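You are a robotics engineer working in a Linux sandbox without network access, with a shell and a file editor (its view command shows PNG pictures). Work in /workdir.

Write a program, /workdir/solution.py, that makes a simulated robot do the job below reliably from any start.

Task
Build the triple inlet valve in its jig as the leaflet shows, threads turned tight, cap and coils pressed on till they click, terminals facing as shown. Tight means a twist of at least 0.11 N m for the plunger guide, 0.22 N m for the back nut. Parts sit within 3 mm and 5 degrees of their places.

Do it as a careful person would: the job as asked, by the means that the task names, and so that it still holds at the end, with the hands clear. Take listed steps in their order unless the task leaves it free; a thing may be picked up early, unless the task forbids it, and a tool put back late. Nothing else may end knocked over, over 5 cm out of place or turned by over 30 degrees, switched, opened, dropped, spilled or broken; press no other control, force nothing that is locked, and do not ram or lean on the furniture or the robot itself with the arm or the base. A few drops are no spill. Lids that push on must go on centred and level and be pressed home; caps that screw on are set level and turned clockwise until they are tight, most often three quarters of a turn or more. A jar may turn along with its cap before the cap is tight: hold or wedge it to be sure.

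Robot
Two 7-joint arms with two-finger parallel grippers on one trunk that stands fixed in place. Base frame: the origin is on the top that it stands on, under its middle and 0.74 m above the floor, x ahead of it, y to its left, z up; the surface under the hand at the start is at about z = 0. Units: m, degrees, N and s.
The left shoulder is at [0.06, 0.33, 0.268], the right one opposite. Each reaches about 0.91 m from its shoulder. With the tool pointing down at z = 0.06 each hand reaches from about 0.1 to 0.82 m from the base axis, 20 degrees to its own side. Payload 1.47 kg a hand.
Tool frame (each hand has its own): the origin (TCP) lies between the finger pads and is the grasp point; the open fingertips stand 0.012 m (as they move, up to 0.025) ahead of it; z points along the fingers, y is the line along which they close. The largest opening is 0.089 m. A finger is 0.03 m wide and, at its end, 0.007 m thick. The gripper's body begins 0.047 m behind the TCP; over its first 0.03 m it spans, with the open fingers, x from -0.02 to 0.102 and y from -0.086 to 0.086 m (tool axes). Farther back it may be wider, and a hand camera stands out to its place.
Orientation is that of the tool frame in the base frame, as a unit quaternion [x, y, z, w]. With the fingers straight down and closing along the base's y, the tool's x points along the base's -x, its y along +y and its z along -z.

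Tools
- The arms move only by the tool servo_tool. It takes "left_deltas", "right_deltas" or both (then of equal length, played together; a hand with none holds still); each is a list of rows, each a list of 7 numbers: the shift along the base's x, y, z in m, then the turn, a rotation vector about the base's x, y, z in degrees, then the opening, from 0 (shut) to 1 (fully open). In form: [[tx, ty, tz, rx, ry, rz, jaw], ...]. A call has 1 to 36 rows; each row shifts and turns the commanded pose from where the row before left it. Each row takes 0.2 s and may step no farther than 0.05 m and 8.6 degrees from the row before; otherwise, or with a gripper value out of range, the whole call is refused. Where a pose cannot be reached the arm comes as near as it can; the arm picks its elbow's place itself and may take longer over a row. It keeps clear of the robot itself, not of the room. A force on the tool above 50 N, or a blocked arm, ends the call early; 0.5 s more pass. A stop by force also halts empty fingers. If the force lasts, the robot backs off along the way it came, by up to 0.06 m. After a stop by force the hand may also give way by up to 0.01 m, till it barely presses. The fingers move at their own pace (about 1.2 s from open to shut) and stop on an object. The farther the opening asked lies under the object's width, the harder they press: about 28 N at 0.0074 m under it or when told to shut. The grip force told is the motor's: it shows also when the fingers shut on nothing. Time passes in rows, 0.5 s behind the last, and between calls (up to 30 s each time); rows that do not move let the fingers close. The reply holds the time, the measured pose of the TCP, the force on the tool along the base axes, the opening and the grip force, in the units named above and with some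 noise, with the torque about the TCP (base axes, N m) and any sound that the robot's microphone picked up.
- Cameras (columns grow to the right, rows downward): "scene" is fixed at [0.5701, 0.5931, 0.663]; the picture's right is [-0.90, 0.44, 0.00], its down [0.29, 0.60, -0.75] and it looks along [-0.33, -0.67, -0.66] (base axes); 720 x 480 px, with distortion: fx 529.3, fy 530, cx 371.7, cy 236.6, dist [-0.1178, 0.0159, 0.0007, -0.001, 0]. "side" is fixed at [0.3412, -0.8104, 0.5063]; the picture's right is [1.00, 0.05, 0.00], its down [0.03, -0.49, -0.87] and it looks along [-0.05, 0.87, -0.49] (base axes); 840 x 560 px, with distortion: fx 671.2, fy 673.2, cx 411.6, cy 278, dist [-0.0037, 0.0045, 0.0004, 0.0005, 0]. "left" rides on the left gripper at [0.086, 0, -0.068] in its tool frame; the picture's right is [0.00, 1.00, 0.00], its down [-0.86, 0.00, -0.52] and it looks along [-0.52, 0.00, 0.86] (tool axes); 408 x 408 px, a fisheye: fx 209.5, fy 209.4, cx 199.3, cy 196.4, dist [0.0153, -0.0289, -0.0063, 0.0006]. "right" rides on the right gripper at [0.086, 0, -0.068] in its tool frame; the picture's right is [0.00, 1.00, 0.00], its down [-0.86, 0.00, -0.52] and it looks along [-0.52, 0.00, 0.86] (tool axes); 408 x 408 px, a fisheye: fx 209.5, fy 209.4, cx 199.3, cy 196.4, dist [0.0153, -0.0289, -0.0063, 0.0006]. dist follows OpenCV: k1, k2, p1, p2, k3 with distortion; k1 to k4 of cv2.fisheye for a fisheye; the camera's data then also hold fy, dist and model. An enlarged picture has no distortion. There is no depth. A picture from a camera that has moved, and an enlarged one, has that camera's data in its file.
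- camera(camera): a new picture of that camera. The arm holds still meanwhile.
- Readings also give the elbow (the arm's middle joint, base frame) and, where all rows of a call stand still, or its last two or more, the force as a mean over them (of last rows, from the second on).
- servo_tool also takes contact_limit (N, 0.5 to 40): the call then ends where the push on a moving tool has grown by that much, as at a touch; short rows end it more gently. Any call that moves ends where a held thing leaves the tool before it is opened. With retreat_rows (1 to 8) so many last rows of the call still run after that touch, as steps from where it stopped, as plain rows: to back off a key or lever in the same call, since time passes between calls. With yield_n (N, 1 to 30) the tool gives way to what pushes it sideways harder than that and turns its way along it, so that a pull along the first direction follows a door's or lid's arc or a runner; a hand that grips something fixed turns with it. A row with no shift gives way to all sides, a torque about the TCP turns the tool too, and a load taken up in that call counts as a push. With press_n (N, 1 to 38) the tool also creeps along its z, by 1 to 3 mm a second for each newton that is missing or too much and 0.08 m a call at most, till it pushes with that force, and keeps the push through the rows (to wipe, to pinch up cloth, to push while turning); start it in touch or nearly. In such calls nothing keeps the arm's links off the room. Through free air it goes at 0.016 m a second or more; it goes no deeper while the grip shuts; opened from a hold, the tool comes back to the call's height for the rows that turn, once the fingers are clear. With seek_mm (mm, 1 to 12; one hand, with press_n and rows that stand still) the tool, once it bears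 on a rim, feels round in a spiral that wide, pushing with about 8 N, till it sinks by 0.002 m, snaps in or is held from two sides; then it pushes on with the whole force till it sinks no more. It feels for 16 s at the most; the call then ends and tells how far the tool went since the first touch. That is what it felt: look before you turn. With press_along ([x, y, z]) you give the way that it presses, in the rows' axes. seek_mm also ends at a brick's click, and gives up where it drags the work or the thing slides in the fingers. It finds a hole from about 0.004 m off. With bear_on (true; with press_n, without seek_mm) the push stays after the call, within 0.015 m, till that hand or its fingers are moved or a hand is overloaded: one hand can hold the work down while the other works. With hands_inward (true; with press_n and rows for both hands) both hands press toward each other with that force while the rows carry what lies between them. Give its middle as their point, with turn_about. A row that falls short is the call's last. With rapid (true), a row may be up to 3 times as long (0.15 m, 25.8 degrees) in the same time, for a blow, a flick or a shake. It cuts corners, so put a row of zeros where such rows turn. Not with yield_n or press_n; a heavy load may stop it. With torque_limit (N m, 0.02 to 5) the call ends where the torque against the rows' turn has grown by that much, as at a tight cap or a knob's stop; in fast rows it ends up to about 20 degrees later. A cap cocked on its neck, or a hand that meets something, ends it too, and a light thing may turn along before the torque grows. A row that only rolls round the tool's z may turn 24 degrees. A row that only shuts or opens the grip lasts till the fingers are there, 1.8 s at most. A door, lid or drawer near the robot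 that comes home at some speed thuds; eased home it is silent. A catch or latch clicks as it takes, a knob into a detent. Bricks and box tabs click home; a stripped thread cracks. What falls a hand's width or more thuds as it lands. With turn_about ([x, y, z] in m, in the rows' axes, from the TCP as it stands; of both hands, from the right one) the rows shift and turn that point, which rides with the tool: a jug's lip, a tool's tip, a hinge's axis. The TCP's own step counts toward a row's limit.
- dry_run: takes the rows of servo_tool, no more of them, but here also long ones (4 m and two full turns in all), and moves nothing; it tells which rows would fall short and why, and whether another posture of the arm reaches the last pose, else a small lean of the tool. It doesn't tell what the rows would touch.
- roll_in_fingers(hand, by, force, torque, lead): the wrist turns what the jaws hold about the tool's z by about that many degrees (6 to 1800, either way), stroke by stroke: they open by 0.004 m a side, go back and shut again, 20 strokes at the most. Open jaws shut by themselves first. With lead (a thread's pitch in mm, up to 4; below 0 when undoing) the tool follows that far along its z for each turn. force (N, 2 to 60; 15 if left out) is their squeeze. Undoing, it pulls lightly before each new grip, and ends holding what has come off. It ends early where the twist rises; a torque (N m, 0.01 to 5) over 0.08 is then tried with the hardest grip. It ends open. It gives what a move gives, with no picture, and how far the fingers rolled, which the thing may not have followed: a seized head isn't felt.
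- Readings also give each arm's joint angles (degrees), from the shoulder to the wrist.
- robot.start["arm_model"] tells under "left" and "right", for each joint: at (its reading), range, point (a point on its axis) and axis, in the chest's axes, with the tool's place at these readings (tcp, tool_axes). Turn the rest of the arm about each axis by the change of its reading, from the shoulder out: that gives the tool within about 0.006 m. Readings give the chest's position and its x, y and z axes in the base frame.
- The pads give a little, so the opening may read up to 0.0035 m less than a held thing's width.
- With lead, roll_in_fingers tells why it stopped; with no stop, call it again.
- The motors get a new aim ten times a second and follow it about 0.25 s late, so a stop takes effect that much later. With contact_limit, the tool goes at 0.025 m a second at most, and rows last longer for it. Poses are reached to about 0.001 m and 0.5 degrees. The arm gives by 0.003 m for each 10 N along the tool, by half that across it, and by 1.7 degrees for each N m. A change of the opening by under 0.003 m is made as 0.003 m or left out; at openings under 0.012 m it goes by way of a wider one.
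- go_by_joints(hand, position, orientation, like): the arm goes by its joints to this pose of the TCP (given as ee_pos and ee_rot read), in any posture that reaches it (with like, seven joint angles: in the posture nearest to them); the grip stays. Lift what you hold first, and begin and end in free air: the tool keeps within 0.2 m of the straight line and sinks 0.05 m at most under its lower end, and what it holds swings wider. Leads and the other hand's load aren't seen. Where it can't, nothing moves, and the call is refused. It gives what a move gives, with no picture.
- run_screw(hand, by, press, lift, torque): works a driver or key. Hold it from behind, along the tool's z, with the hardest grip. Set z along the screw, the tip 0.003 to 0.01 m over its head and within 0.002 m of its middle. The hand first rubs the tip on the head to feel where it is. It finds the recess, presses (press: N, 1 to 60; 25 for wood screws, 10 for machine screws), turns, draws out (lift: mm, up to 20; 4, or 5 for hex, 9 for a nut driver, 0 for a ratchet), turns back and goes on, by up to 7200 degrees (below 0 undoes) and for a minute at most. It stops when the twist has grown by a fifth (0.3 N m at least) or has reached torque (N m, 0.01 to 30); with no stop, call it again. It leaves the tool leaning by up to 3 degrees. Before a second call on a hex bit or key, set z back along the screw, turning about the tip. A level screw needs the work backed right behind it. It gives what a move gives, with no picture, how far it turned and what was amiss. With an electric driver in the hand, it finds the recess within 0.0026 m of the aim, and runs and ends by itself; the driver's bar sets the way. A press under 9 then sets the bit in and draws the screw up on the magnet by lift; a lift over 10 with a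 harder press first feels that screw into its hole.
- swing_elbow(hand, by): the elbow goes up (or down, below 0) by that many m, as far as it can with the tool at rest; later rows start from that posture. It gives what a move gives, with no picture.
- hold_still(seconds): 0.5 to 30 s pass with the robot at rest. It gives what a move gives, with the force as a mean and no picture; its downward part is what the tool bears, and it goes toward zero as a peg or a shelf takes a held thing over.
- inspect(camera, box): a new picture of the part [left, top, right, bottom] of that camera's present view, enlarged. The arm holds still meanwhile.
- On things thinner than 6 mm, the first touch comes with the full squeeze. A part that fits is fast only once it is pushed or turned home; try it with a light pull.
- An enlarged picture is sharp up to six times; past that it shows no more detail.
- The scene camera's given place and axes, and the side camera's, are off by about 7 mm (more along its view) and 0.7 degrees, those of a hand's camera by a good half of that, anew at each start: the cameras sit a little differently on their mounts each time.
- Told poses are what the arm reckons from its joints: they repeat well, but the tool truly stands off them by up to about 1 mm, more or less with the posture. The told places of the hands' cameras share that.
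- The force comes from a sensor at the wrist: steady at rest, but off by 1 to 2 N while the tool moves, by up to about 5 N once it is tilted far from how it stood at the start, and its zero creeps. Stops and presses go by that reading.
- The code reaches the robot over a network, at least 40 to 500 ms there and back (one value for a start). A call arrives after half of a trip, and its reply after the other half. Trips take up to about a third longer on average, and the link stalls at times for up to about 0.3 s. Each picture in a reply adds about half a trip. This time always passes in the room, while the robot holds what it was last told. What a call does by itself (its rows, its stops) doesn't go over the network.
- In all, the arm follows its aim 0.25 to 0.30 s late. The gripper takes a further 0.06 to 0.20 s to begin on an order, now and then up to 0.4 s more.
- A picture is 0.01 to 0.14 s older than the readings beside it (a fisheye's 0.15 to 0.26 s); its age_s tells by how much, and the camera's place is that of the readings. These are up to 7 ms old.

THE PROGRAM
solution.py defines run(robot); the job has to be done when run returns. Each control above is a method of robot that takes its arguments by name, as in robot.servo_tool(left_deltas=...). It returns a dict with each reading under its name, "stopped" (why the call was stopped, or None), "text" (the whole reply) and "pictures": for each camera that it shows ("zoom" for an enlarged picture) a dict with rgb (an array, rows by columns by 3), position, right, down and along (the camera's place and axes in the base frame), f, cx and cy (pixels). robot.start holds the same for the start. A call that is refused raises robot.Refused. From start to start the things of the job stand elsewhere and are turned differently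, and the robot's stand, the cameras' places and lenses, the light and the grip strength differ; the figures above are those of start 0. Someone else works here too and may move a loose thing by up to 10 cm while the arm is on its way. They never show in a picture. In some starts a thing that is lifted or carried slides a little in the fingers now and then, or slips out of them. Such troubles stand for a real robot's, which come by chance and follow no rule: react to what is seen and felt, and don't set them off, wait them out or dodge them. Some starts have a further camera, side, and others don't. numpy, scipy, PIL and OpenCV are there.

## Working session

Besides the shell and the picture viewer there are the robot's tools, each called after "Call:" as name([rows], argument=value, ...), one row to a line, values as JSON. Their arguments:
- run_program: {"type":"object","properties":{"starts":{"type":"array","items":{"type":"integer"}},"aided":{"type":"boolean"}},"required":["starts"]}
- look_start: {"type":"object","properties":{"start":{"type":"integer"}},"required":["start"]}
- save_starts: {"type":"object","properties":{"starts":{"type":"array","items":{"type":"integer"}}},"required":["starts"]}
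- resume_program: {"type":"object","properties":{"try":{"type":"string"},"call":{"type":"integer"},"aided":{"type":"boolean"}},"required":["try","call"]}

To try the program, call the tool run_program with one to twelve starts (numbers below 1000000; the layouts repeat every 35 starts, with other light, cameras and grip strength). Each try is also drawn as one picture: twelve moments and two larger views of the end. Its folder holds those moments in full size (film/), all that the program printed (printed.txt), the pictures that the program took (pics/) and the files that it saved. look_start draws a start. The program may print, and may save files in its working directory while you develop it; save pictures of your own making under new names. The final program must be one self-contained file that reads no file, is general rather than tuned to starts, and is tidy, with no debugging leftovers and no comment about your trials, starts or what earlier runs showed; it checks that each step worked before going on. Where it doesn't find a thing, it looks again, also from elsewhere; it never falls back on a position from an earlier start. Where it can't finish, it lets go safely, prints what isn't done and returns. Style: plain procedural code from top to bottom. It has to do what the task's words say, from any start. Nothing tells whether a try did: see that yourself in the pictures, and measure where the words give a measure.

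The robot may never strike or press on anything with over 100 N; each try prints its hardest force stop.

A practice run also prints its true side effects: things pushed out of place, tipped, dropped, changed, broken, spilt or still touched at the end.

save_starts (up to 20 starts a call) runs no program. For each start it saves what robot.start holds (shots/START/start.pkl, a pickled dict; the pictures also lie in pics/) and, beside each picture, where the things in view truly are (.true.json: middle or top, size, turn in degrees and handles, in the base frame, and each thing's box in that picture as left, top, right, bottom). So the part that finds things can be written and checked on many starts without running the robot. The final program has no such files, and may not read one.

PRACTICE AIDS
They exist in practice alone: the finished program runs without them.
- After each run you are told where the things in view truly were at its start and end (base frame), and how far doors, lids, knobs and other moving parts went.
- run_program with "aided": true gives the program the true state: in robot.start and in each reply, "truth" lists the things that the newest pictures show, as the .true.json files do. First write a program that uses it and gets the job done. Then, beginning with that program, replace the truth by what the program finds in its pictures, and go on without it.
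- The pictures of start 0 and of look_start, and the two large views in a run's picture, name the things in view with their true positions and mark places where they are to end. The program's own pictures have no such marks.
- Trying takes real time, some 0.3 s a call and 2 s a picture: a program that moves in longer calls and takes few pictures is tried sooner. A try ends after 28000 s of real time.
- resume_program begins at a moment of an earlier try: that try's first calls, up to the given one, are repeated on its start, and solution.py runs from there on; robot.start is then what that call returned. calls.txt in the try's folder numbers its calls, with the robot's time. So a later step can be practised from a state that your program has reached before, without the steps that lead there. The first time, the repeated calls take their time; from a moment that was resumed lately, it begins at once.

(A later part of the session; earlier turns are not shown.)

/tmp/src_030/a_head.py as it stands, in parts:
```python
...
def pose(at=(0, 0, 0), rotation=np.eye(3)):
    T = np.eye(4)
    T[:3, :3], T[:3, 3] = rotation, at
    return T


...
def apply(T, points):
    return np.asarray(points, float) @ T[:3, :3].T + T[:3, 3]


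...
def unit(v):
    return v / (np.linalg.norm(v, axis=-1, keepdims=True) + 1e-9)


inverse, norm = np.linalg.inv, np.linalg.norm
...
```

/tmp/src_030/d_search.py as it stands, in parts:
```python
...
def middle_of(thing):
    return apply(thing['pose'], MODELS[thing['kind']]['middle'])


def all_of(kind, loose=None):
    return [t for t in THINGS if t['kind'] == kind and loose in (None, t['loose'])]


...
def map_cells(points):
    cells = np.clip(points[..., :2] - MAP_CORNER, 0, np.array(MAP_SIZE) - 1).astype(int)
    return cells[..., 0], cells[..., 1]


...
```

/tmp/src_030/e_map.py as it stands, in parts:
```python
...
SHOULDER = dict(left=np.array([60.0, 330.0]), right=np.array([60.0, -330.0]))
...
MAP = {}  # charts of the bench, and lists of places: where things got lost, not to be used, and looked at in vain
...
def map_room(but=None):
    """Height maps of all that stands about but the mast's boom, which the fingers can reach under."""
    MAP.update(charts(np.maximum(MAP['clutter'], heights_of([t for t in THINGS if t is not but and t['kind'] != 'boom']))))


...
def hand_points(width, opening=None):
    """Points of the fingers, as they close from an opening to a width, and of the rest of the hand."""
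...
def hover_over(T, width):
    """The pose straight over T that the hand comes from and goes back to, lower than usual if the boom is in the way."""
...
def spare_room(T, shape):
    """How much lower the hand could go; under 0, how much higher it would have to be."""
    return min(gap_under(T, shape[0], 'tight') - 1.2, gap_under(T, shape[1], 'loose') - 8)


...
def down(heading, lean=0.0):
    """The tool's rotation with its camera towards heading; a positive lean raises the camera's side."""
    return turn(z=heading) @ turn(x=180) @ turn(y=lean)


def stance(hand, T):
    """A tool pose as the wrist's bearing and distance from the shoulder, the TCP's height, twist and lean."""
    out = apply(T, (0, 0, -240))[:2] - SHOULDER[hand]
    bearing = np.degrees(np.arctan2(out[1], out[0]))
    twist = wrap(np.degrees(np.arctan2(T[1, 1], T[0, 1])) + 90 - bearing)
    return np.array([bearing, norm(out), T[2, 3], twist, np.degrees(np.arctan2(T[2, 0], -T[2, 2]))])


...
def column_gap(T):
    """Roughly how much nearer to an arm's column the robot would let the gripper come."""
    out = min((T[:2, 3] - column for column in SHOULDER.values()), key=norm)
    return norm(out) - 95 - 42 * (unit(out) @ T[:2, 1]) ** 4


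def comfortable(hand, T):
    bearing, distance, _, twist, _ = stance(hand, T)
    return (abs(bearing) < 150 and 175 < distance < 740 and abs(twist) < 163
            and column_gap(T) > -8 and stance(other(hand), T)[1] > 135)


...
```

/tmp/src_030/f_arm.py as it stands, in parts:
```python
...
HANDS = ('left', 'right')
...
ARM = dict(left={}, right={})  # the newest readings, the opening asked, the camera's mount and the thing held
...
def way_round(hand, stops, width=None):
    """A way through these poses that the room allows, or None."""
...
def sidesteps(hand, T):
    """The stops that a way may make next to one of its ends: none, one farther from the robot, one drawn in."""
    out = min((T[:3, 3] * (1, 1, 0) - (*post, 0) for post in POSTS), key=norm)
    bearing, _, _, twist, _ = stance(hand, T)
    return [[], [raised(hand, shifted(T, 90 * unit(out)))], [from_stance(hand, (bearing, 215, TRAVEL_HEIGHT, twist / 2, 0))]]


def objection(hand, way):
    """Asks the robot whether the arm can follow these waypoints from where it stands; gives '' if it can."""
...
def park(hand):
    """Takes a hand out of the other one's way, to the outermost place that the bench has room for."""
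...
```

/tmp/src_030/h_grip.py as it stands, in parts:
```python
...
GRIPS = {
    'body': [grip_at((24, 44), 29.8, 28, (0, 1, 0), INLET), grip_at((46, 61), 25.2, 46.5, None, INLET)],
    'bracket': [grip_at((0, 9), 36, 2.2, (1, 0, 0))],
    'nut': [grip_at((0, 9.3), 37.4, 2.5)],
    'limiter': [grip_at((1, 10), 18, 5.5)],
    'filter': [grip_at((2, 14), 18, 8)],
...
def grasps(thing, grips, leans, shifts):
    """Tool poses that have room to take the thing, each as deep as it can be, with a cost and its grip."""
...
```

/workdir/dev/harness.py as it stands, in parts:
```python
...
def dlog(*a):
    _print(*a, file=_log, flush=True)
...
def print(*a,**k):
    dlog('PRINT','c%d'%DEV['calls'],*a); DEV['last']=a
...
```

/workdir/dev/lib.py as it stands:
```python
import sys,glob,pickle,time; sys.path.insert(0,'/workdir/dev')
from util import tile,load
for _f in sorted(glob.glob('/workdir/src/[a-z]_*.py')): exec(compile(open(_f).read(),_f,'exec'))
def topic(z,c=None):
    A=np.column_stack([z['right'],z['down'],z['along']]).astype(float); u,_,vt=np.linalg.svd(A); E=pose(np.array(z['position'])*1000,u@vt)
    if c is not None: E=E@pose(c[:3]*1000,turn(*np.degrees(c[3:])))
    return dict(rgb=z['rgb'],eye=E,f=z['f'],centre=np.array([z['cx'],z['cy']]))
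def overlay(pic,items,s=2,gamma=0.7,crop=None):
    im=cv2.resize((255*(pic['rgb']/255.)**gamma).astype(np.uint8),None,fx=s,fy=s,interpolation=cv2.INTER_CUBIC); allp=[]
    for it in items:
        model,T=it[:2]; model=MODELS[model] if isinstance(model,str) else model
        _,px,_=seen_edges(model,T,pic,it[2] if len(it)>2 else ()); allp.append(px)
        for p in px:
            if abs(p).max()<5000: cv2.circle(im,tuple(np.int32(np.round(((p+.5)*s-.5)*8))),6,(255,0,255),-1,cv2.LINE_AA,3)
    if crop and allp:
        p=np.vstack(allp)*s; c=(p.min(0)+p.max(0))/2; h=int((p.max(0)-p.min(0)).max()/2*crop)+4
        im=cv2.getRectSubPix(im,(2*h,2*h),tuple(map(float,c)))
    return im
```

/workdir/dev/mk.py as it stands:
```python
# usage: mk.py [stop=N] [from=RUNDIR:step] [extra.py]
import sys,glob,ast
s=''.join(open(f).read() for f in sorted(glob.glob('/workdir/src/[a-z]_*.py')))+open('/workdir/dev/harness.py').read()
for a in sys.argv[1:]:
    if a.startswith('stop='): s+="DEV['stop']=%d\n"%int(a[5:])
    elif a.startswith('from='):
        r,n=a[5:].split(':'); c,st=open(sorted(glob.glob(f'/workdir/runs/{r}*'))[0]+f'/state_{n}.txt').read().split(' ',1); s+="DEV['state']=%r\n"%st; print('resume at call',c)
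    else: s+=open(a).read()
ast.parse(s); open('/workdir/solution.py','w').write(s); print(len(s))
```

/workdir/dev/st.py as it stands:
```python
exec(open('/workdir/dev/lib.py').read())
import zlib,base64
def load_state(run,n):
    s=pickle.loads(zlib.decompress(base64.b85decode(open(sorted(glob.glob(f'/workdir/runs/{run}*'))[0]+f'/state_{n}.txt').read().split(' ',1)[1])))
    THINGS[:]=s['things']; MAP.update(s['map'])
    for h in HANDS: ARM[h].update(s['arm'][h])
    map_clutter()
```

View /workdir/dev/a.png

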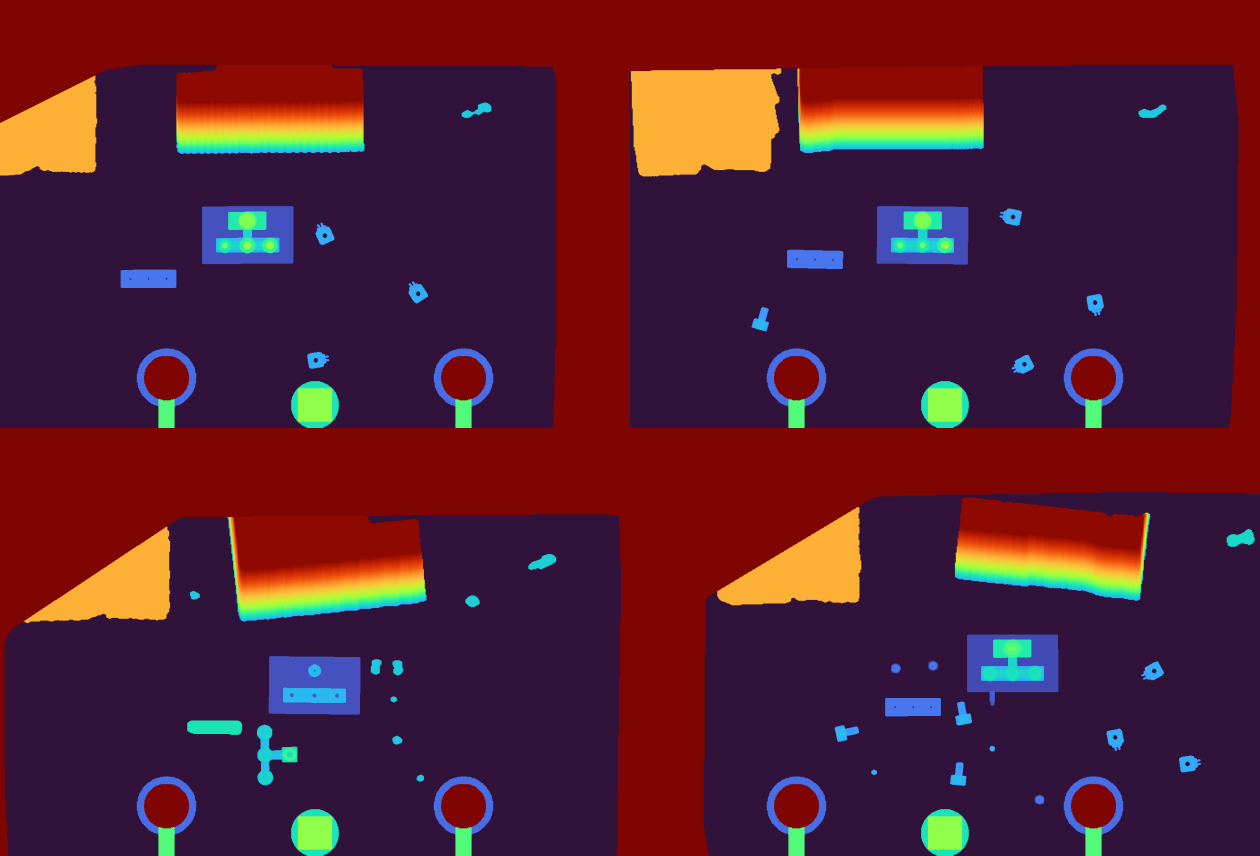

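```bash
cd /workdir; cat > dev/q.py <<'EOF'
exec(open('/workdir/dev/st.py').read())
for run,step in (('028_start30',9),('030_start30',12),('030_start30',13)):
    load_state(run,step)
    thing=min(all_of('guide'),key=lambda t:norm(middle_of(t)[:2]-(444,288)))
    map_room(but=thing)
    for at in ((450.4,299.6,30),(451.5,300.6,57)):
        T=pose(at,down(60)); sh=hand_points(12.9,21)
        p=apply(T,sh[1]); g=p[:,2]-MAP['loose'][map_cells(p)]
        print(run,step,round(spare_room(T,sh)),p[g.argmin()].round(), [ (y,int(np.argmax(MAP['exact'][700:,900+y]>100))+400) for y in (360,380,400,420,440,460)])
EOF
python3 dev/q.py; grep -E "^PLAN guide" runs/030_start30/log.txt | cut -c1-120
```

```text
028_start30 9 4 [452. 282.  47.] [(360, 732), (380, 596), (400, 520), (420, 522), (440, 524), (460, 524)]
028_start30 9 -48 [521. 385. 120.] [(360, 732), (380, 596), (400, 520), (420, 522), (440, 524), (460, 524)]
030_start30 12 4 [452. 282.  47.] [(360, 750), (380, 596), (400, 520), (420, 522), (440, 524), (460, 524)]
030_start30 12 -48 [521. 385. 120.] [(360, 750), (380, 596), (400, 520), (420, 522), (440, 524), (460, 524)]
030_start30 13 4 [452. 282.  47.] [(360, 750), (380, 596), (400, 520), (420, 522), (440, 524), (460, 524)]
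030_start30 13 -48 [521. 385. 120.] [(360, 750), (380, 596), (400, 520), (420, 522), (440, 524), (460, 524)]
PLAN guide [134.  74.  15.] up 0.00 left w 12.9 [-44. 275.  30.  72. -30.] gap 127 -> up 1.00 cpu 0.1
PLAN guide [228.  12.  24.] up 1.00 right w 12.9 [ 64. 381.  48.   4.  -0.] gap 250 -> up 1.00 cpu 0.1
PLAN guide none of 209 x 108 cpu 1.2
PLAN guide [444. 289.  15.] up 0.00 left w 12.9 [ -4. 392.  30.  64.  -0.] gap 269 -> up 0.00 cpu 0.1
PLAN guide none of 209 x 108 cpu 1.4
PLAN guide [444. 289.  15.] up 0.00 left w 12.9 [ -4. 392.  30.  64.  -0.] gap 270 -> up 0.00 cpu 0.1
PLAN guide none of 209 x 108 cpu 1.3
PLAN guide [444. 289.  15.] up 0.00 left w 12.9 [ -4. 392.  30.  63.   0.] gap 270 -> up 0.00 cpu 0.1
PLAN guide none of 208 x 108 cpu 1.2
PLAN guide [444. 289.  15.] up 0.00 left w 12.9 [ -4. 392.  30.  64.  -0.] gap 270 -> up 0.00 cpu 0.1
PLAN guide none of 208 x 108 cpu 1.2
PLAN guide [444. 289.  15.] up 0.00 left w 12.9 [  -4.  392.   30. -116.    0.] gap 269 -> up 0.00 cpu 0.1
PLAN guide [432. 396.  15.] up 0.00 left w 12.9 [-12. 375.  30. -80. -30.] gap 238 -> up 1.00 cpu 0.1
PLAN guide [436. 391.  12.] up -0.28 left w 12.9 [-16. 374.  29. -79. -37.] gap 241 -> up 1.00 cpu 0.1
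PLAN guide [432. 396.  24.] up 1.00 left w 12.9 [ 10. 378.  48.  59.   0.] gap 260 -> up 1.00 cpu 0.1
PLAN guide [192. 406.  15.] up 0.00 left w 12.9 [  8. 270.  30. -24. -30.] gap 65 -> up 1.00 cpu 0.1
PLAN guide [228.  12.  24.] up 1.00 left w 12.9 [-62. 360.  48.   4.  -0.] gap 265 -> up 1.00 cpu 0.1
```

```bash
cd /workdir; cat > dev/e7.py <<'EOF'
def take_step(kind,spot):
    thing=all_of('coil',True)[0]
    for h in HANDS: park(h)
    map_room(but=thing)
    options=grasps(thing,GRIPS['coil'],(15,-15,30,-30,-37,45,52,60,66),(0,6,-6,12,-12,18,-18,24,-24))
    for hand in ('right','left'):
        for cost,T,grip in options:
            out=T[:2,3]-SHOULDER['right']
            if norm(out)<100 or stance('right',T)[1]<190: continue
            hover=hover_over(T,grip['width']+8); res=[]
            for i,j in ((0,0),(0,1)):
                way=way_round(hand,sidesteps(hand,ARM[hand]['pose'])[i]+sidesteps(hand,hover)[j]+[hover],grip['width']+8)
                t=objection(hand,way+[T]) if way else 'noroom'
                res.append('OK' if not t else t[t.find('short by')+8:][:40] if way else t)
                if not t: break
            dlog('OPT',hand[0],grip['width'],'d %.0f gap %.0f rad %.2f'%(norm(out),column_gap(T),abs(unit(out)@T[:2,1])),stance(hand,T).round(),comfortable(hand,T),res)
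    raise SystemExit
EOF
python3 dev/mk.py from=030_start17:17 dev/e7.py
```

```text
resume at call 1190
189626
```

Call:
resume_program(try="030_start17", call=1190, aided=true)

```text
start 17: the program ran to its end; ended at 1956 s after 72 calls; force stops 0; side effects: none; picture: runs/031_start17/film.png
truly, at the start (base frame, m): triple valve body middle [0.46, 0.068, 0.031], turned -116.0 degrees; valve diaphragm middle [0.266, 0.124, 0.007], turned 5.0 degrees; valve plunger middle [0.395, 0.285, 0.015], turned 105.0 degrees; valve diaphragm middle [0.35, 0.338, 0.007], turned 81.0 degrees; valve plunger middle [0.493, 0.183, 0.015], turned -52.0 degrees; valve diaphragm middle [0.545, 0.134, 0.007], turned 70.0 degrees; valve plunger middle [0.328, -0.142, 0.015], turned 168.0 degrees; valve bracket middle [-0.016, 0.117, 0.005], turned -5.0 degrees; flow limiter middle [0.225, -0.205, 0.006], turned -154.0 degrees; basket filter middle [0.285, -0.271, 0.012], turned -141.0 degrees; plunger guide middle [0.609, 0.21, 0.015], turned 31.0 degrees; valve coil middle [0.157, -0.349, 0.013], turned 135.0 degrees; plunger guide middle [0.103, 0.179, 0.015], turned 141.0 degrees; valve coil middle [0.023, -0.101, 0.013], turned -144.0 degrees; plunger guide middle [0.436, 0.351, 0.015], turned 59.0 degrees; valve coil middle [-0.087, -0.14, 0.013], turned -10.0 degrees
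truly, at the end (base frame, m): triple valve body middle [0.306, -0.023, 0.039], turned -135.0 degrees; valve diaphragm middle [0.251, -0.038, 0.051], turned -8.0 degrees; valve plunger middle [0.322, 0.032, 0.065], turned 62.0 degrees; valve diaphragm middle [0.322, 0.032, 0.051], turned 18.0 degrees; valve plunger middle [0.287, -0.003, 0.065], turned -82.0 degrees; valve diaphragm middle [0.287, -0.003, 0.051], turned 41.0 degrees; valve plunger middle [0.251, -0.039, 0.065], turned -161.0 degrees; valve bracket middle [0.326, -0.042, 0.05], turned -135.0 degrees; flow limiter middle [0.325, -0.042, 0.05], turned -147.0 degrees; basket filter middle [0.325, -0.043, 0.067], turned -124.0 degrees; plunger guide middle [0.322, 0.032, 0.066], turned 63.0 degrees; valve coil middle [0.157, -0.349, 0.013], turned 135.0 degrees; plunger guide middle [0.251, -0.039, 0.066], turned 59.0 degrees; valve coil middle [0.282, 0.001, 0.073], turned -135.0 degrees; plunger guide middle [0.287, -0.003, 0.066], turned 80.0 degrees; valve coil middle [0.247, -0.034, 0.073], turned -135.0 degrees
```

```bash
cd /workdir; grep OPT runs/031_start17/log.txt | sed "s/; no clear posture//; s/; another posture/ ap/; s/ degrees//g; s/ m and//g" | cut -c1-130; grep -E "dry_run right" runs/031_start17/log.txt | head -5 | cut -c1-200
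```

```text
OPT r 31 d 103 gap -10 rad 0.81 [ 21. 199.  32.  25. -30.] False [' 0.015 3.0; no clear postu', ' 0.018 0.0; no clear postu']
OPT r 31 d 106 gap -4 rad 0.78 [ 21. 204.  32.  24. -30.] True [' 0.006 1.0; no clear postu', ' 0.014 0.0; no clear postu']
OPT r 31 d 104 gap -8 rad 0.79 [ 24. 224.  31.  22. -37.] True [' 0.015 4.0; no clear postu', ' 0.017 0.0; no clear postu']
OPT r 31 d 108 gap -2 rad 0.77 [ 24. 229.  31.  21. -37.] True [' 0.005 1.0; no clear postu', ' 0.013 0.0; no clear postu']
OPT r 31 d 101 gap -14 rad 0.82 [ 23. 218.  31.  22. -37.] False [' 0.025 5.0; no clear postu', ' 0.005 0.0; no clear postu']
OPT r 31 d 103 gap -10 rad 0.81 [  21.  199.   32. -155.   30.] False [' 0.014 4.0; no clear postu', 'noroom']
OPT r 31 d 106 gap -4 rad 0.78 [  21.  204.   32. -156.   30.] True [' 0.012 4.0; no clear postu', 'noroom']
OPT r 31 d 106 gap -5 rad 0.78 [  26.  250.   29. -161.   45.] True ['noroom', 'noroom']
OPT r 31 d 102 gap -11 rad 0.81 [  26.  244.   29. -160.   45.] False ['noroom', 'noroom']
OPT r 31 d 110 gap 1 rad 0.75 [  26.  255.   29. -161.   45.] True ['noroom', 'noroom']
OPT r 31 d 107 gap -3 rad 0.77 [  28.  270.   27. -162.   52.] True ['noroom', 'noroom']
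OPT r 31 d 103 gap -9 rad 0.80 [  27.  264.   27. -162.   52.] False ['noroom', 'noroom']
OPT r 31 d 111 gap 3 rad 0.75 [  28.  276.   27. -163.   52.] True ['noroom', 'noroom']
OPT r 31 d 108 gap -1 rad 0.76 [  29.  290.   26. -163.   60.] False ['noroom', 'noroom']
OPT r 31 d 104 gap -7 rad 0.79 [  28.  284.   26. -163.   60.] False ['noroom', 'noroom']
OPT r 31 d 101 gap -13 rad 0.82 [  28.  278.   26. -163.   60.] False ['noroom', 'noroom']
OPT r 31 d 109 gap 0 rad 0.76 [  29.  302.   28. -164.   66.] False ['noroom', 'noroom']
OPT r 31 d 105 gap -6 rad 0.79 [  29.  296.   28. -164.   66.] False ['noroom', 'noroom']
OPT r 31 d 102 gap -12 rad 0.81 [  29.  290.   28. -163.   66.] False ['noroom', 'noroom']
OPT r 41.5 d 106 gap 10 rad 0.45 [  3. 220.  32.  12. -30.] True [' 0.024 0.0; no clear postu', ' 0.011 0.0; no clear postu']
OPT r 41.5 d 112 gap 15 rad 0.43 [  3. 226.  32.  12. -30.] True [' 0.02 0.0 ap', ' 0.006 0.0; another postur']
OPT r 41.5 d 101 gap 4 rad 0.47 [  3. 214.  32.  13. -30.] True [' 0.01 1.0; no clear postur', ' 0.017 0.0; no clear postu']
OPT r 41.5 d 108 gap 12 rad 0.44 [  4. 247.  30.  11. -37.] True [' 0.023 0.0; another postur', 'noroom']
OPT r 41.5 d 114 gap 18 rad 0.42 [  5. 252.  30.  11. -37.] True [' 0.019 0.0; another postur', 'noroom']
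OPT r 41.5 d 103 gap 6 rad 0.46 [  4. 241.  30.  11. -37.] True [' 0.008 1.0; no clear postu', 'noroom']
OPT r 41.5 d 105 gap 9 rad 0.45 [   5.  268.   28. -170.   45.] False ['noroom', 'noroom']
OPT r 41.5 d 100 gap 3 rad 0.47 [   5.  262.   28. -170.   45.] False ['noroom', 'noroom']
OPT l 31 d 103 gap -10 rad 0.81 [-73. 618.  32. 118. -30.] False [' 0.009 0.0; no clear postu', ' 0.013 1.0; no clear postu']
OPT l 31 d 106 gap -4 rad 0.78 [-72. 615.  32. 117. -30.] True [' 0.004 0.0; no clear postu', ' 0.018 1.0; no clear postu']
OPT l 31 d 104 gap -8 rad 0.79 [-70. 606.  31. 116. -37.] True [' 0.007 0.0; no clear postu', ' 0.028 0.0; no clear postu']
OPT l 31 d 108 gap -2 rad 0.77 [-70. 603.  31. 115. -37.] True [' 0.026 1.0; no clear postu', ' 0.023 0.0; no clear postu']
OPT l 31 d 101 gap -14 rad 0.82 [-71. 609.  31. 116. -37.] False [' 0.013 1.0; no clear postu', ' 0.024 1.0; no clear postu']
OPT l 31 d 103 gap -10 rad 0.81 [-73. 618.  32. -62.  30.] False [' 0.008 1.0; no clear postu', ' 0.024 2.0; no clear postu']
OPT l 31 d 106 gap -4 rad 0.78 [-72. 615.  32. -63.  30.] True [' 0.026 3.0; no clear postu', ' 0.047 4.0; no clear postu']
OPT l 31 d 106 gap -5 rad 0.78 [-68. 594.  29. -67.  45.] True [' 0.027 3.0; no clear postu', ' 0.011 0.0; no clear postu']
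OPT l 31 d 102 gap -11 rad 0.81 [-68. 597.  29. -66.  45.] False [' 0.006 1.0; no clear postu', ' 0.031 0.0; no clear postu']
OPT l 31 d 110 gap 1 rad 0.75 [-67. 592.  29. -67.  45.] True [' 0.022 3.0; no clear postu', ' 0.022 0.0; no clear postu']
OPT l 31 d 107 gap -3 rad 0.77 [-66. 586.  27. -69.  52.] True [' 0.025 3.0; no clear postu', ' 0.022 0.0; no clear postu']
OPT l 31 d 103 gap -9 rad 0.80 [-66. 588.  27. -68.  52.] False [' 0.029 3.0; no clear postu', ' 0.028 0.0; no clear postu']
OPT l 31 d 111 gap 3 rad 0.75 [-65. 584.  27. -69.  52.] True [' 0.02 2.0; no clear postur', ' 0.019 0.0; no clear postu']
OPT l 31 d 108 gap -1 rad 0.76 [-64. 579.  26. -71.  60.] True [' 0.022 3.0; no clear postu', ' 0.019 0.0; no clear postu']
OPT l 31 d 104 gap -7 rad 0.79 [-65. 581.  26. -70.  60.] True [' 0.027 3.0; no clear postu', ' 0.006 0.0; no clear postu']
OPT l 31 d 101 gap -13 rad 0.82 [-65. 583.  26. -70.  60.] False [' 0.032 4.0; no clear postu', ' 0.029 0.0; no clear postu']
OPT l 31 d 109 gap 0 rad 0.76 [-63. 575.  28. -72.  66.] True [' 0.019 2.0; no clear postu', ' 0.017 0.0; no clear postu']
OPT l 31 d 105 gap -6 rad 0.79 [-63. 577.  28. -71.  66.] True [' 0.024 3.0; no clear postu', ' 0.022 0.0; no clear postu']
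OPT l 31 d 102 gap -12 rad 0.81 [-64. 579.  28. -71.  66.] False [' 0.03 3.0; no clear postur', ' 0.006 0.0; no clear postu']
OPT l 41.5 d 106 gap 10 rad 0.45 [-71. 685.  32.  87. -30.] True [' 0.004 0.0; no clear postu', 'noroom']
OPT l 41.5 d 112 gap 15 rad 0.43 [-71. 685.  32.  86. -30.] True [' 0.005 0.0; another postur', 'noroom']
OPT l 41.5 d 101 gap 4 rad 0.47 [-72. 684.  32.  87. -30.] True [' 0.01 0.0; no clear postur', ' 0.028 1.0; no clear postu']
OPT l 41.5 d 108 gap 12 rad 0.44 [-69. 687.  30.  84. -37.] True [' 0.019 1.0; no clear postu', 'noroom']
OPT l 41.5 d 114 gap 18 rad 0.42 [-69. 687.  30.  84. -37.] True [' 0.017 1.0; another postur', 'noroom']
OPT l 41.5 d 103 gap 6 rad 0.46 [-70. 686.  30.  85. -37.] True [' 0.021 1.0; no clear postu', 'noroom']
OPT l 41.5 d 105 gap 9 rad 0.45 [-67. 689.  28. -97.  45.] True [' 0.042 6.0; no clear postu', 'noroom']
OPT l 41.5 d 100 gap 3 rad 0.47 [-68. 688.  28. -97.  45.] True [' 0.046 7.0; no clear postu', 'noroom']
1195 dry_run right right: row 10, 11, 12 (row 10: the arm would meet the robot's body; short by 0.015 m and 3.0 degrees; no clear posture reaches the last pose from here)
1196 dry_run right right: row 14, 15 (row 14: the arm would meet the robot's body; short by 0.018 m and 0.0 degrees; no clear posture reaches the last pose from here)
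1197 dry_run right right: row 10, 11, 12 (row 10: the arm would meet the robot's body; short by 0.006 m and 1.0 degrees; no clear posture reaches the last pose from here)
1198 dry_run right right: row 14, 15 (row 14: the arm would meet the robot's body; short by 0.014 m and 0.0 degrees; no clear posture reaches the last pose from here)
1199 dry_run right right: row 10, 11, 12 (row 10: the arm would meet the robot's body; short by 0.015 m and 4.0 degrees; no clear posture reaches the last pose from here)
```

```bash
cd /workdir; cat src/c_vision.py
```

```text
# ---------------------------------------------------------------- finding a shape in pictures

MAT_HUE = np.array([-0.25, -0.16])


def project(pic, points):
    q = apply(inverse(pic['eye']), points)
    return q[..., :2] / np.maximum(q[..., 2:], 1.0) * pic['f'] + pic['centre']


def rays(pic, pixels):
    q = (np.asarray(pixels, float) - pic['centre']) / pic['f']
    return unit(np.concatenate([q, np.ones(q.shape[:-1] + (1,))], -1) @ pic['eye'][:3, :3].T)


def on_level(pic, pixels, height):
    d, eye = rays(pic, pixels), pic['eye'][:3, 3]
    return eye + d * (height - eye[2]) / np.minimum(d[..., 2:], -1e-3)


def in_frame(pic, pixels, margin=2):
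    return ((pixels >= margin) & (pixels <= np.array(pic['rgb'].shape[1::-1]) - 1 - margin)).all(-1)


def mm_per_pixel(pic, point):
    return max(apply(inverse(pic['eye']), point)[2], 1.0) / pic['f']


def colour_maps(rgb):
    """How well each pixel suits each colour, judged against the mat; the map of AIR is the mat itself."""
    smooth = cv2.GaussianBlur(rgb.astype(np.float32), (0, 0), 0.8) + 4
    hue = np.log(smooth[..., [0, 2]] / smooth[..., 1:2])
    mat_hue, mat_level = MAT_HUE, 105.0
    for reach in (0.12, 0.08):
        near = norm(hue - mat_hue, axis=-1) < reach
        if near.mean() > 0.05:
            mat_hue, mat_level = np.median(hue[near], 0), np.median(smooth[..., 1][near])
    a, b = np.moveaxis(hue - mat_hue, -1, 0)
    level = smooth[..., 1] / mat_level

    def over(value, start, full):
        return np.clip((value - start) / (full - start), 0, 1)

    mat = over(np.hypot(a, b), 0.15, 0.08) * over(level, 0.25, 0.4)
    plain = (1 - mat) * over(np.hypot(a - 0.25, b - 0.12), 0.35, 0.22)
    maps = {AIR: mat, DARK: (1 - 0.4 * mat) * over(level, 0.85, 0.55) * over(np.hypot(a - 0.2, b - 0.1), 0.5, 0.3),
            GREY: plain * over(level, 0.3, 0.5), LIGHT: plain * over(level, 0.45, 0.8),
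            RED: over(a, 0.6, 0.9), GREEN: over(a + b, -0.25, -0.5) * over(a, -0.1, -0.25),
            BLUE: over(b, 0.35, 0.6) * over(a, 0.3, 0.1), BRASS: over(a - b, 0.25, 0.45) * over(a, 0.9, 0.6) * over(b, 0.05, -0.1),
            METAL: over(norm(np.log(smooth / (cv2.medianBlur(rgb, 41) + 4.0)), axis=-1), 0.08, 0.3),
            PAPER: plain * over(level, 1.0, 1.2)}
    return np.array([maps[c] for c in range(len(maps))], np.float32)


def edge_maps(rgb):
    """How clear an edge each pixel shows, for each of eight directions of its normal."""
    smooth = cv2.GaussianBlur(np.log(rgb.astype(np.float32) + 25), (0, 0), 0.7)
    gx, gy = cv2.Sobel(smooth, cv2.CV_32F, 1, 0) / 8, cv2.Sobel(smooth, cv2.CV_32F, 0, 1) / 8
    xx, yy, xy = (gx * gx).sum(-1), (gy * gy).sum(-1), (gx * gy).sum(-1)
    strength, angle = np.tanh(np.sqrt(xx + yy) / 0.08), 0.5 * np.arctan2(2 * xy, xx - yy)
    return np.array([strength * np.cos(angle - k * np.pi / 8) ** 8 for k in range(8)], np.float32)


def reduced(pic, factor):
    """A smaller copy of the picture with its edge and colour maps."""
    size = max(16, int(pic['rgb'].shape[1] * min(factor, 1)))
    factor = size / pic['rgb'].shape[1]
    rgb = cv2.resize(pic['rgb'], None, fx=factor, fy=factor, interpolation=cv2.INTER_AREA)
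    maps = np.uint8(255 * np.concatenate([edge_maps(rgb), colour_maps(rgb)]))
    return dict(eye=pic['eye'], f=pic['f'] * factor, centre=(pic['centre'] + 0.5) * factor - 0.5, rgb=rgb,
                maps=np.pad(maps, ((0, 0), (1, 1), (1, 1))))


def unblocked(points, eye, blockers):
    free = np.ones(len(points), bool)
    for model, T in blockers:
        back = inverse(T)
        starts, goal = apply(back, points), apply(back, eye)
        way = unit(goal - starts)
        near = norm(np.cross(model['middle'] - starts, way), axis=1) < model['radius']
        free[near] &= cast(model, starts[near] + way[near], way[near]) == AIR
    return free


def seen_edges(model, T, pic, blockers=(), most=2000):
    """The model's edge points that the picture can show: in the model's frame, as pixels, and their normals."""
    eye = apply(inverse(T), pic['eye'][:3, 3])
    way = unit(eye - model['points'])
    front1, front2 = (way * model['n1']).sum(1) > 0, (way * model['n2']).sum(1) > 0
    k = np.flatnonzero((front1 != front2) | (model['crease'] & front1))
    k = k[np.linspace(0, len(k) - 1, min(len(k), most)).astype(int)]
    outward = unit(model['n1'][k] * front1[k, None] + model['n2'][k] * front2[k, None])
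    outside = model['points'][k] + (outward + 1.5 * way[k]) * model['cell']
    k = k[cast(model, outside, way[k]) == AIR]
    k = k[unblocked(apply(T, model['points'][k]), pic['eye'][:3, 3], blockers)]
    pixels = project(pic, apply(T, model['points'][k]))
    along = unit(project(pic, apply(T, model['points'][k] + 0.1 * unit(np.cross(model['n1'][k], model['n2'][k])))) - pixels)
    return model['points'][k], pixels, along[:, ::-1] * [-1, 1]


def seen_colours(model, T, pic, blockers=()):
    """Pixels on and just around the model, and the colour that each should show."""
    box = project(pic, apply(T, model['rough']))
    low, high = box.min(0), box.max(0)
    step = np.sqrt((high - low).prod() / 300)
    pixels = np.stack(np.meshgrid(*[np.arange(a - 1.5 * step, b + 2 * step, step) for a, b in zip(low, high)]), -1)
    way = rays(pic, pixels.reshape(-1, 2))
    eye = pic['eye'][:3, 3]
    colours = cast(model, apply(inverse(T), eye), way @ T[:3, :3]).reshape(pixels.shape[:2])
    if model is MODELS['plunger'] and T[2, 2] < 0.5:  # steel looks grey where it faces up
        colours = np.select([colours == METAL, colours == GREY], [GREY, METAL], np.int64(colours))
    keep = ndimage.binary_dilation(colours > 0, iterations=2).ravel()
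    depth = np.where(colours.ravel() > 0, norm(apply(T, model['middle']) - eye), (eye[2] + 3) / np.maximum(-way[:, 2], 0.1))
    keep &= unblocked(eye + way * depth[:, None], eye, blockers)
    return pixels.reshape(-1, 2)[keep], colours.ravel()[keep]


def colour_weights(colours):
    """Small patches of a colour count for more than their area."""
    weights = np.bincount(colours, minlength=1)[colours] ** -0.5
    return weights / (weights.sum() + 1e-9)


def agreement(model, T, small, blockers, shifts):
    """How well a reduced picture shows the model's edges and colours, with the model moved by each of the shifts."""
    _, pixels, normals = seen_edges(model, T, small, blockers, 300)
    patches, colours = seen_colours(model, T, small, blockers)
    channels = np.r_[np.round(np.arctan2(normals[:, 1], normals[:, 0]) * 8 / np.pi).astype(int) % 8, 8 + colours]
    weights = np.r_[np.full(len(pixels), 0.5 / max(len(pixels), 1)), 0.5 * colour_weights(colours)].astype(np.float32)
    middle, maps = apply(T, model['middle']), small['maps']
    moved = np.float32(project(small, middle + shifts) - project(small, middle) + 1.5)
    u, v = (np.float32(np.r_[pixels, patches].T)[..., None] + moved.T[:, None]).astype(np.int32)
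    return weights @ maps[channels[:, None], np.clip(v, 0, maps.shape[1] - 1), np.clip(u, 0, maps.shape[2] - 1)] / 255


def slide(model, T, smalls, reach, blockers):
    """Slides the posed model over the ground; gives the best score that the pictures agree on and the pose that has it."""
    step = max(model['radius'] / 26, min(model['radius'] / 13, reach / 6))
    along = step * np.arange(-int(reach / step), int(reach / step) + 1)
    shifts = np.stack(np.meshgrid(along, along, [0.0]), -1).reshape(-1, 3)
    scores = np.mean([agreement(model, T, small, hidden, shifts) for small, hidden in zip(smalls, blockers)], 0)
    return scores.max(), shifted(T, shifts[scores.argmax()])


def edges_across(pic, pixels, normals, reach):
    """Along each normal: the offsets, in pixels, of the edges within reach and how clear they are."""
    smooth = cv2.GaussianBlur(pic['rgb'].astype(np.float32), (0, 0), 0.9)
    offsets = np.arange(-np.ceil(reach) - 2, np.ceil(reach) + 3)
    line = pixels[:, None] + offsets[:, None] * normals[:, None]
    profile = sum(cv2.remap(smooth, np.float32(line + side * normals[:, None, ::-1] * [-1, 1]), None,
                            cv2.INTER_LINEAR, borderMode=cv2.BORDER_REPLICATE) for side in (-1.5, 0, 1.5)) / 3
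    slope = norm(profile[:, 2:] - profile[:, :-2], axis=-1) / 2
    before, here, after = slope[:, :-2], slope[:, 1:-1], slope[:, 2:]
    peak = (here > before) & (here >= after)
    exact = offsets[2:-2] + peak * 0.5 * (before - after) / np.minimum(before - 2 * here + after, -1e-6)
    contrast = np.maximum(here - 0.6, 0) / (profile[:, 2:-2].mean(-1) + 25)
    return exact, peak * np.tanh(contrast / 0.05)


def fit(model, T, pics, slack, blockers=None, axes=np.eye(3), start=1.5):
    """Draws the model's edges onto the pictures' edges. slack is how far the pose may be off along and
    about the axes (0 holds it fast). Gives the pose, the share of edges found, and the matched points."""
    slack = np.array(slack, float)
    free, moved = slack > 0, np.zeros(6)
    for blur in (start, start / 2.5, 0.0):
        middle, views = apply(T, model['middle']), []
        for k, pic in enumerate(pics):
            points, pixels, normals = seen_edges(model, T, pic, blockers[k] if blockers else ())
            inside = in_frame(pic, pixels, 4)
            if inside.sum() >= 10:
                scale = mm_per_pixel(pic, middle)
                sigma = max(blur / scale, 0.2 / scale, 0.8)
                points, pixels, normals = points[inside], pixels[inside], normals[inside]
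                views.append((pic, points, pixels, normals, sigma, *edges_across(pic, pixels, normals, 3 * sigma + 1)))
        if not views:
            return T, 0.0, []
        for _ in range(6):
            H, g, found, matches = np.zeros((6, 6)), np.zeros(6), [], []
            middle = apply(T, model['middle'])
            for pic, points, pixels, normals, sigma, offsets, clear in views:
                here = apply(T, points)
                now = project(pic, here)
                gaps = offsets - ((now - pixels) * normals).sum(1)[:, None]
                votes = clear * np.exp(-0.5 * (gaps / sigma) ** 2)
                total = votes.sum(1)
                gap, weight = (votes * gaps).sum(1) / (total + 1e-9), total / (total + 0.3)
                pull = np.stack([((project(pic, here + 0.01 * e) - now) * normals).sum(1) * 100 for e in axes.T], 1)
                J = np.c_[pull, np.radians(np.cross((here - middle) @ axes, pull))]
                H += J.T @ (J * weight[:, None]) / sigma ** 2
                g += J.T @ (gap * weight) / sigma ** 2
                found.append(np.minimum(total, 1))
                matches.append((points, now + gap[:, None] * normals, normals, weight))
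            prior, step = 10 / slack[free] ** 2, np.zeros(6)
            step[free] = np.linalg.solve(H[np.ix_(free, free)] + np.diag(prior), g[free] - prior * moved[free])
            moved += step
            spin = turn(*axes @ step[3:])
            T = pose(middle + axes @ step[:3] - spin @ middle, spin) @ T
    return T, np.concatenate(found).mean(), matches
```

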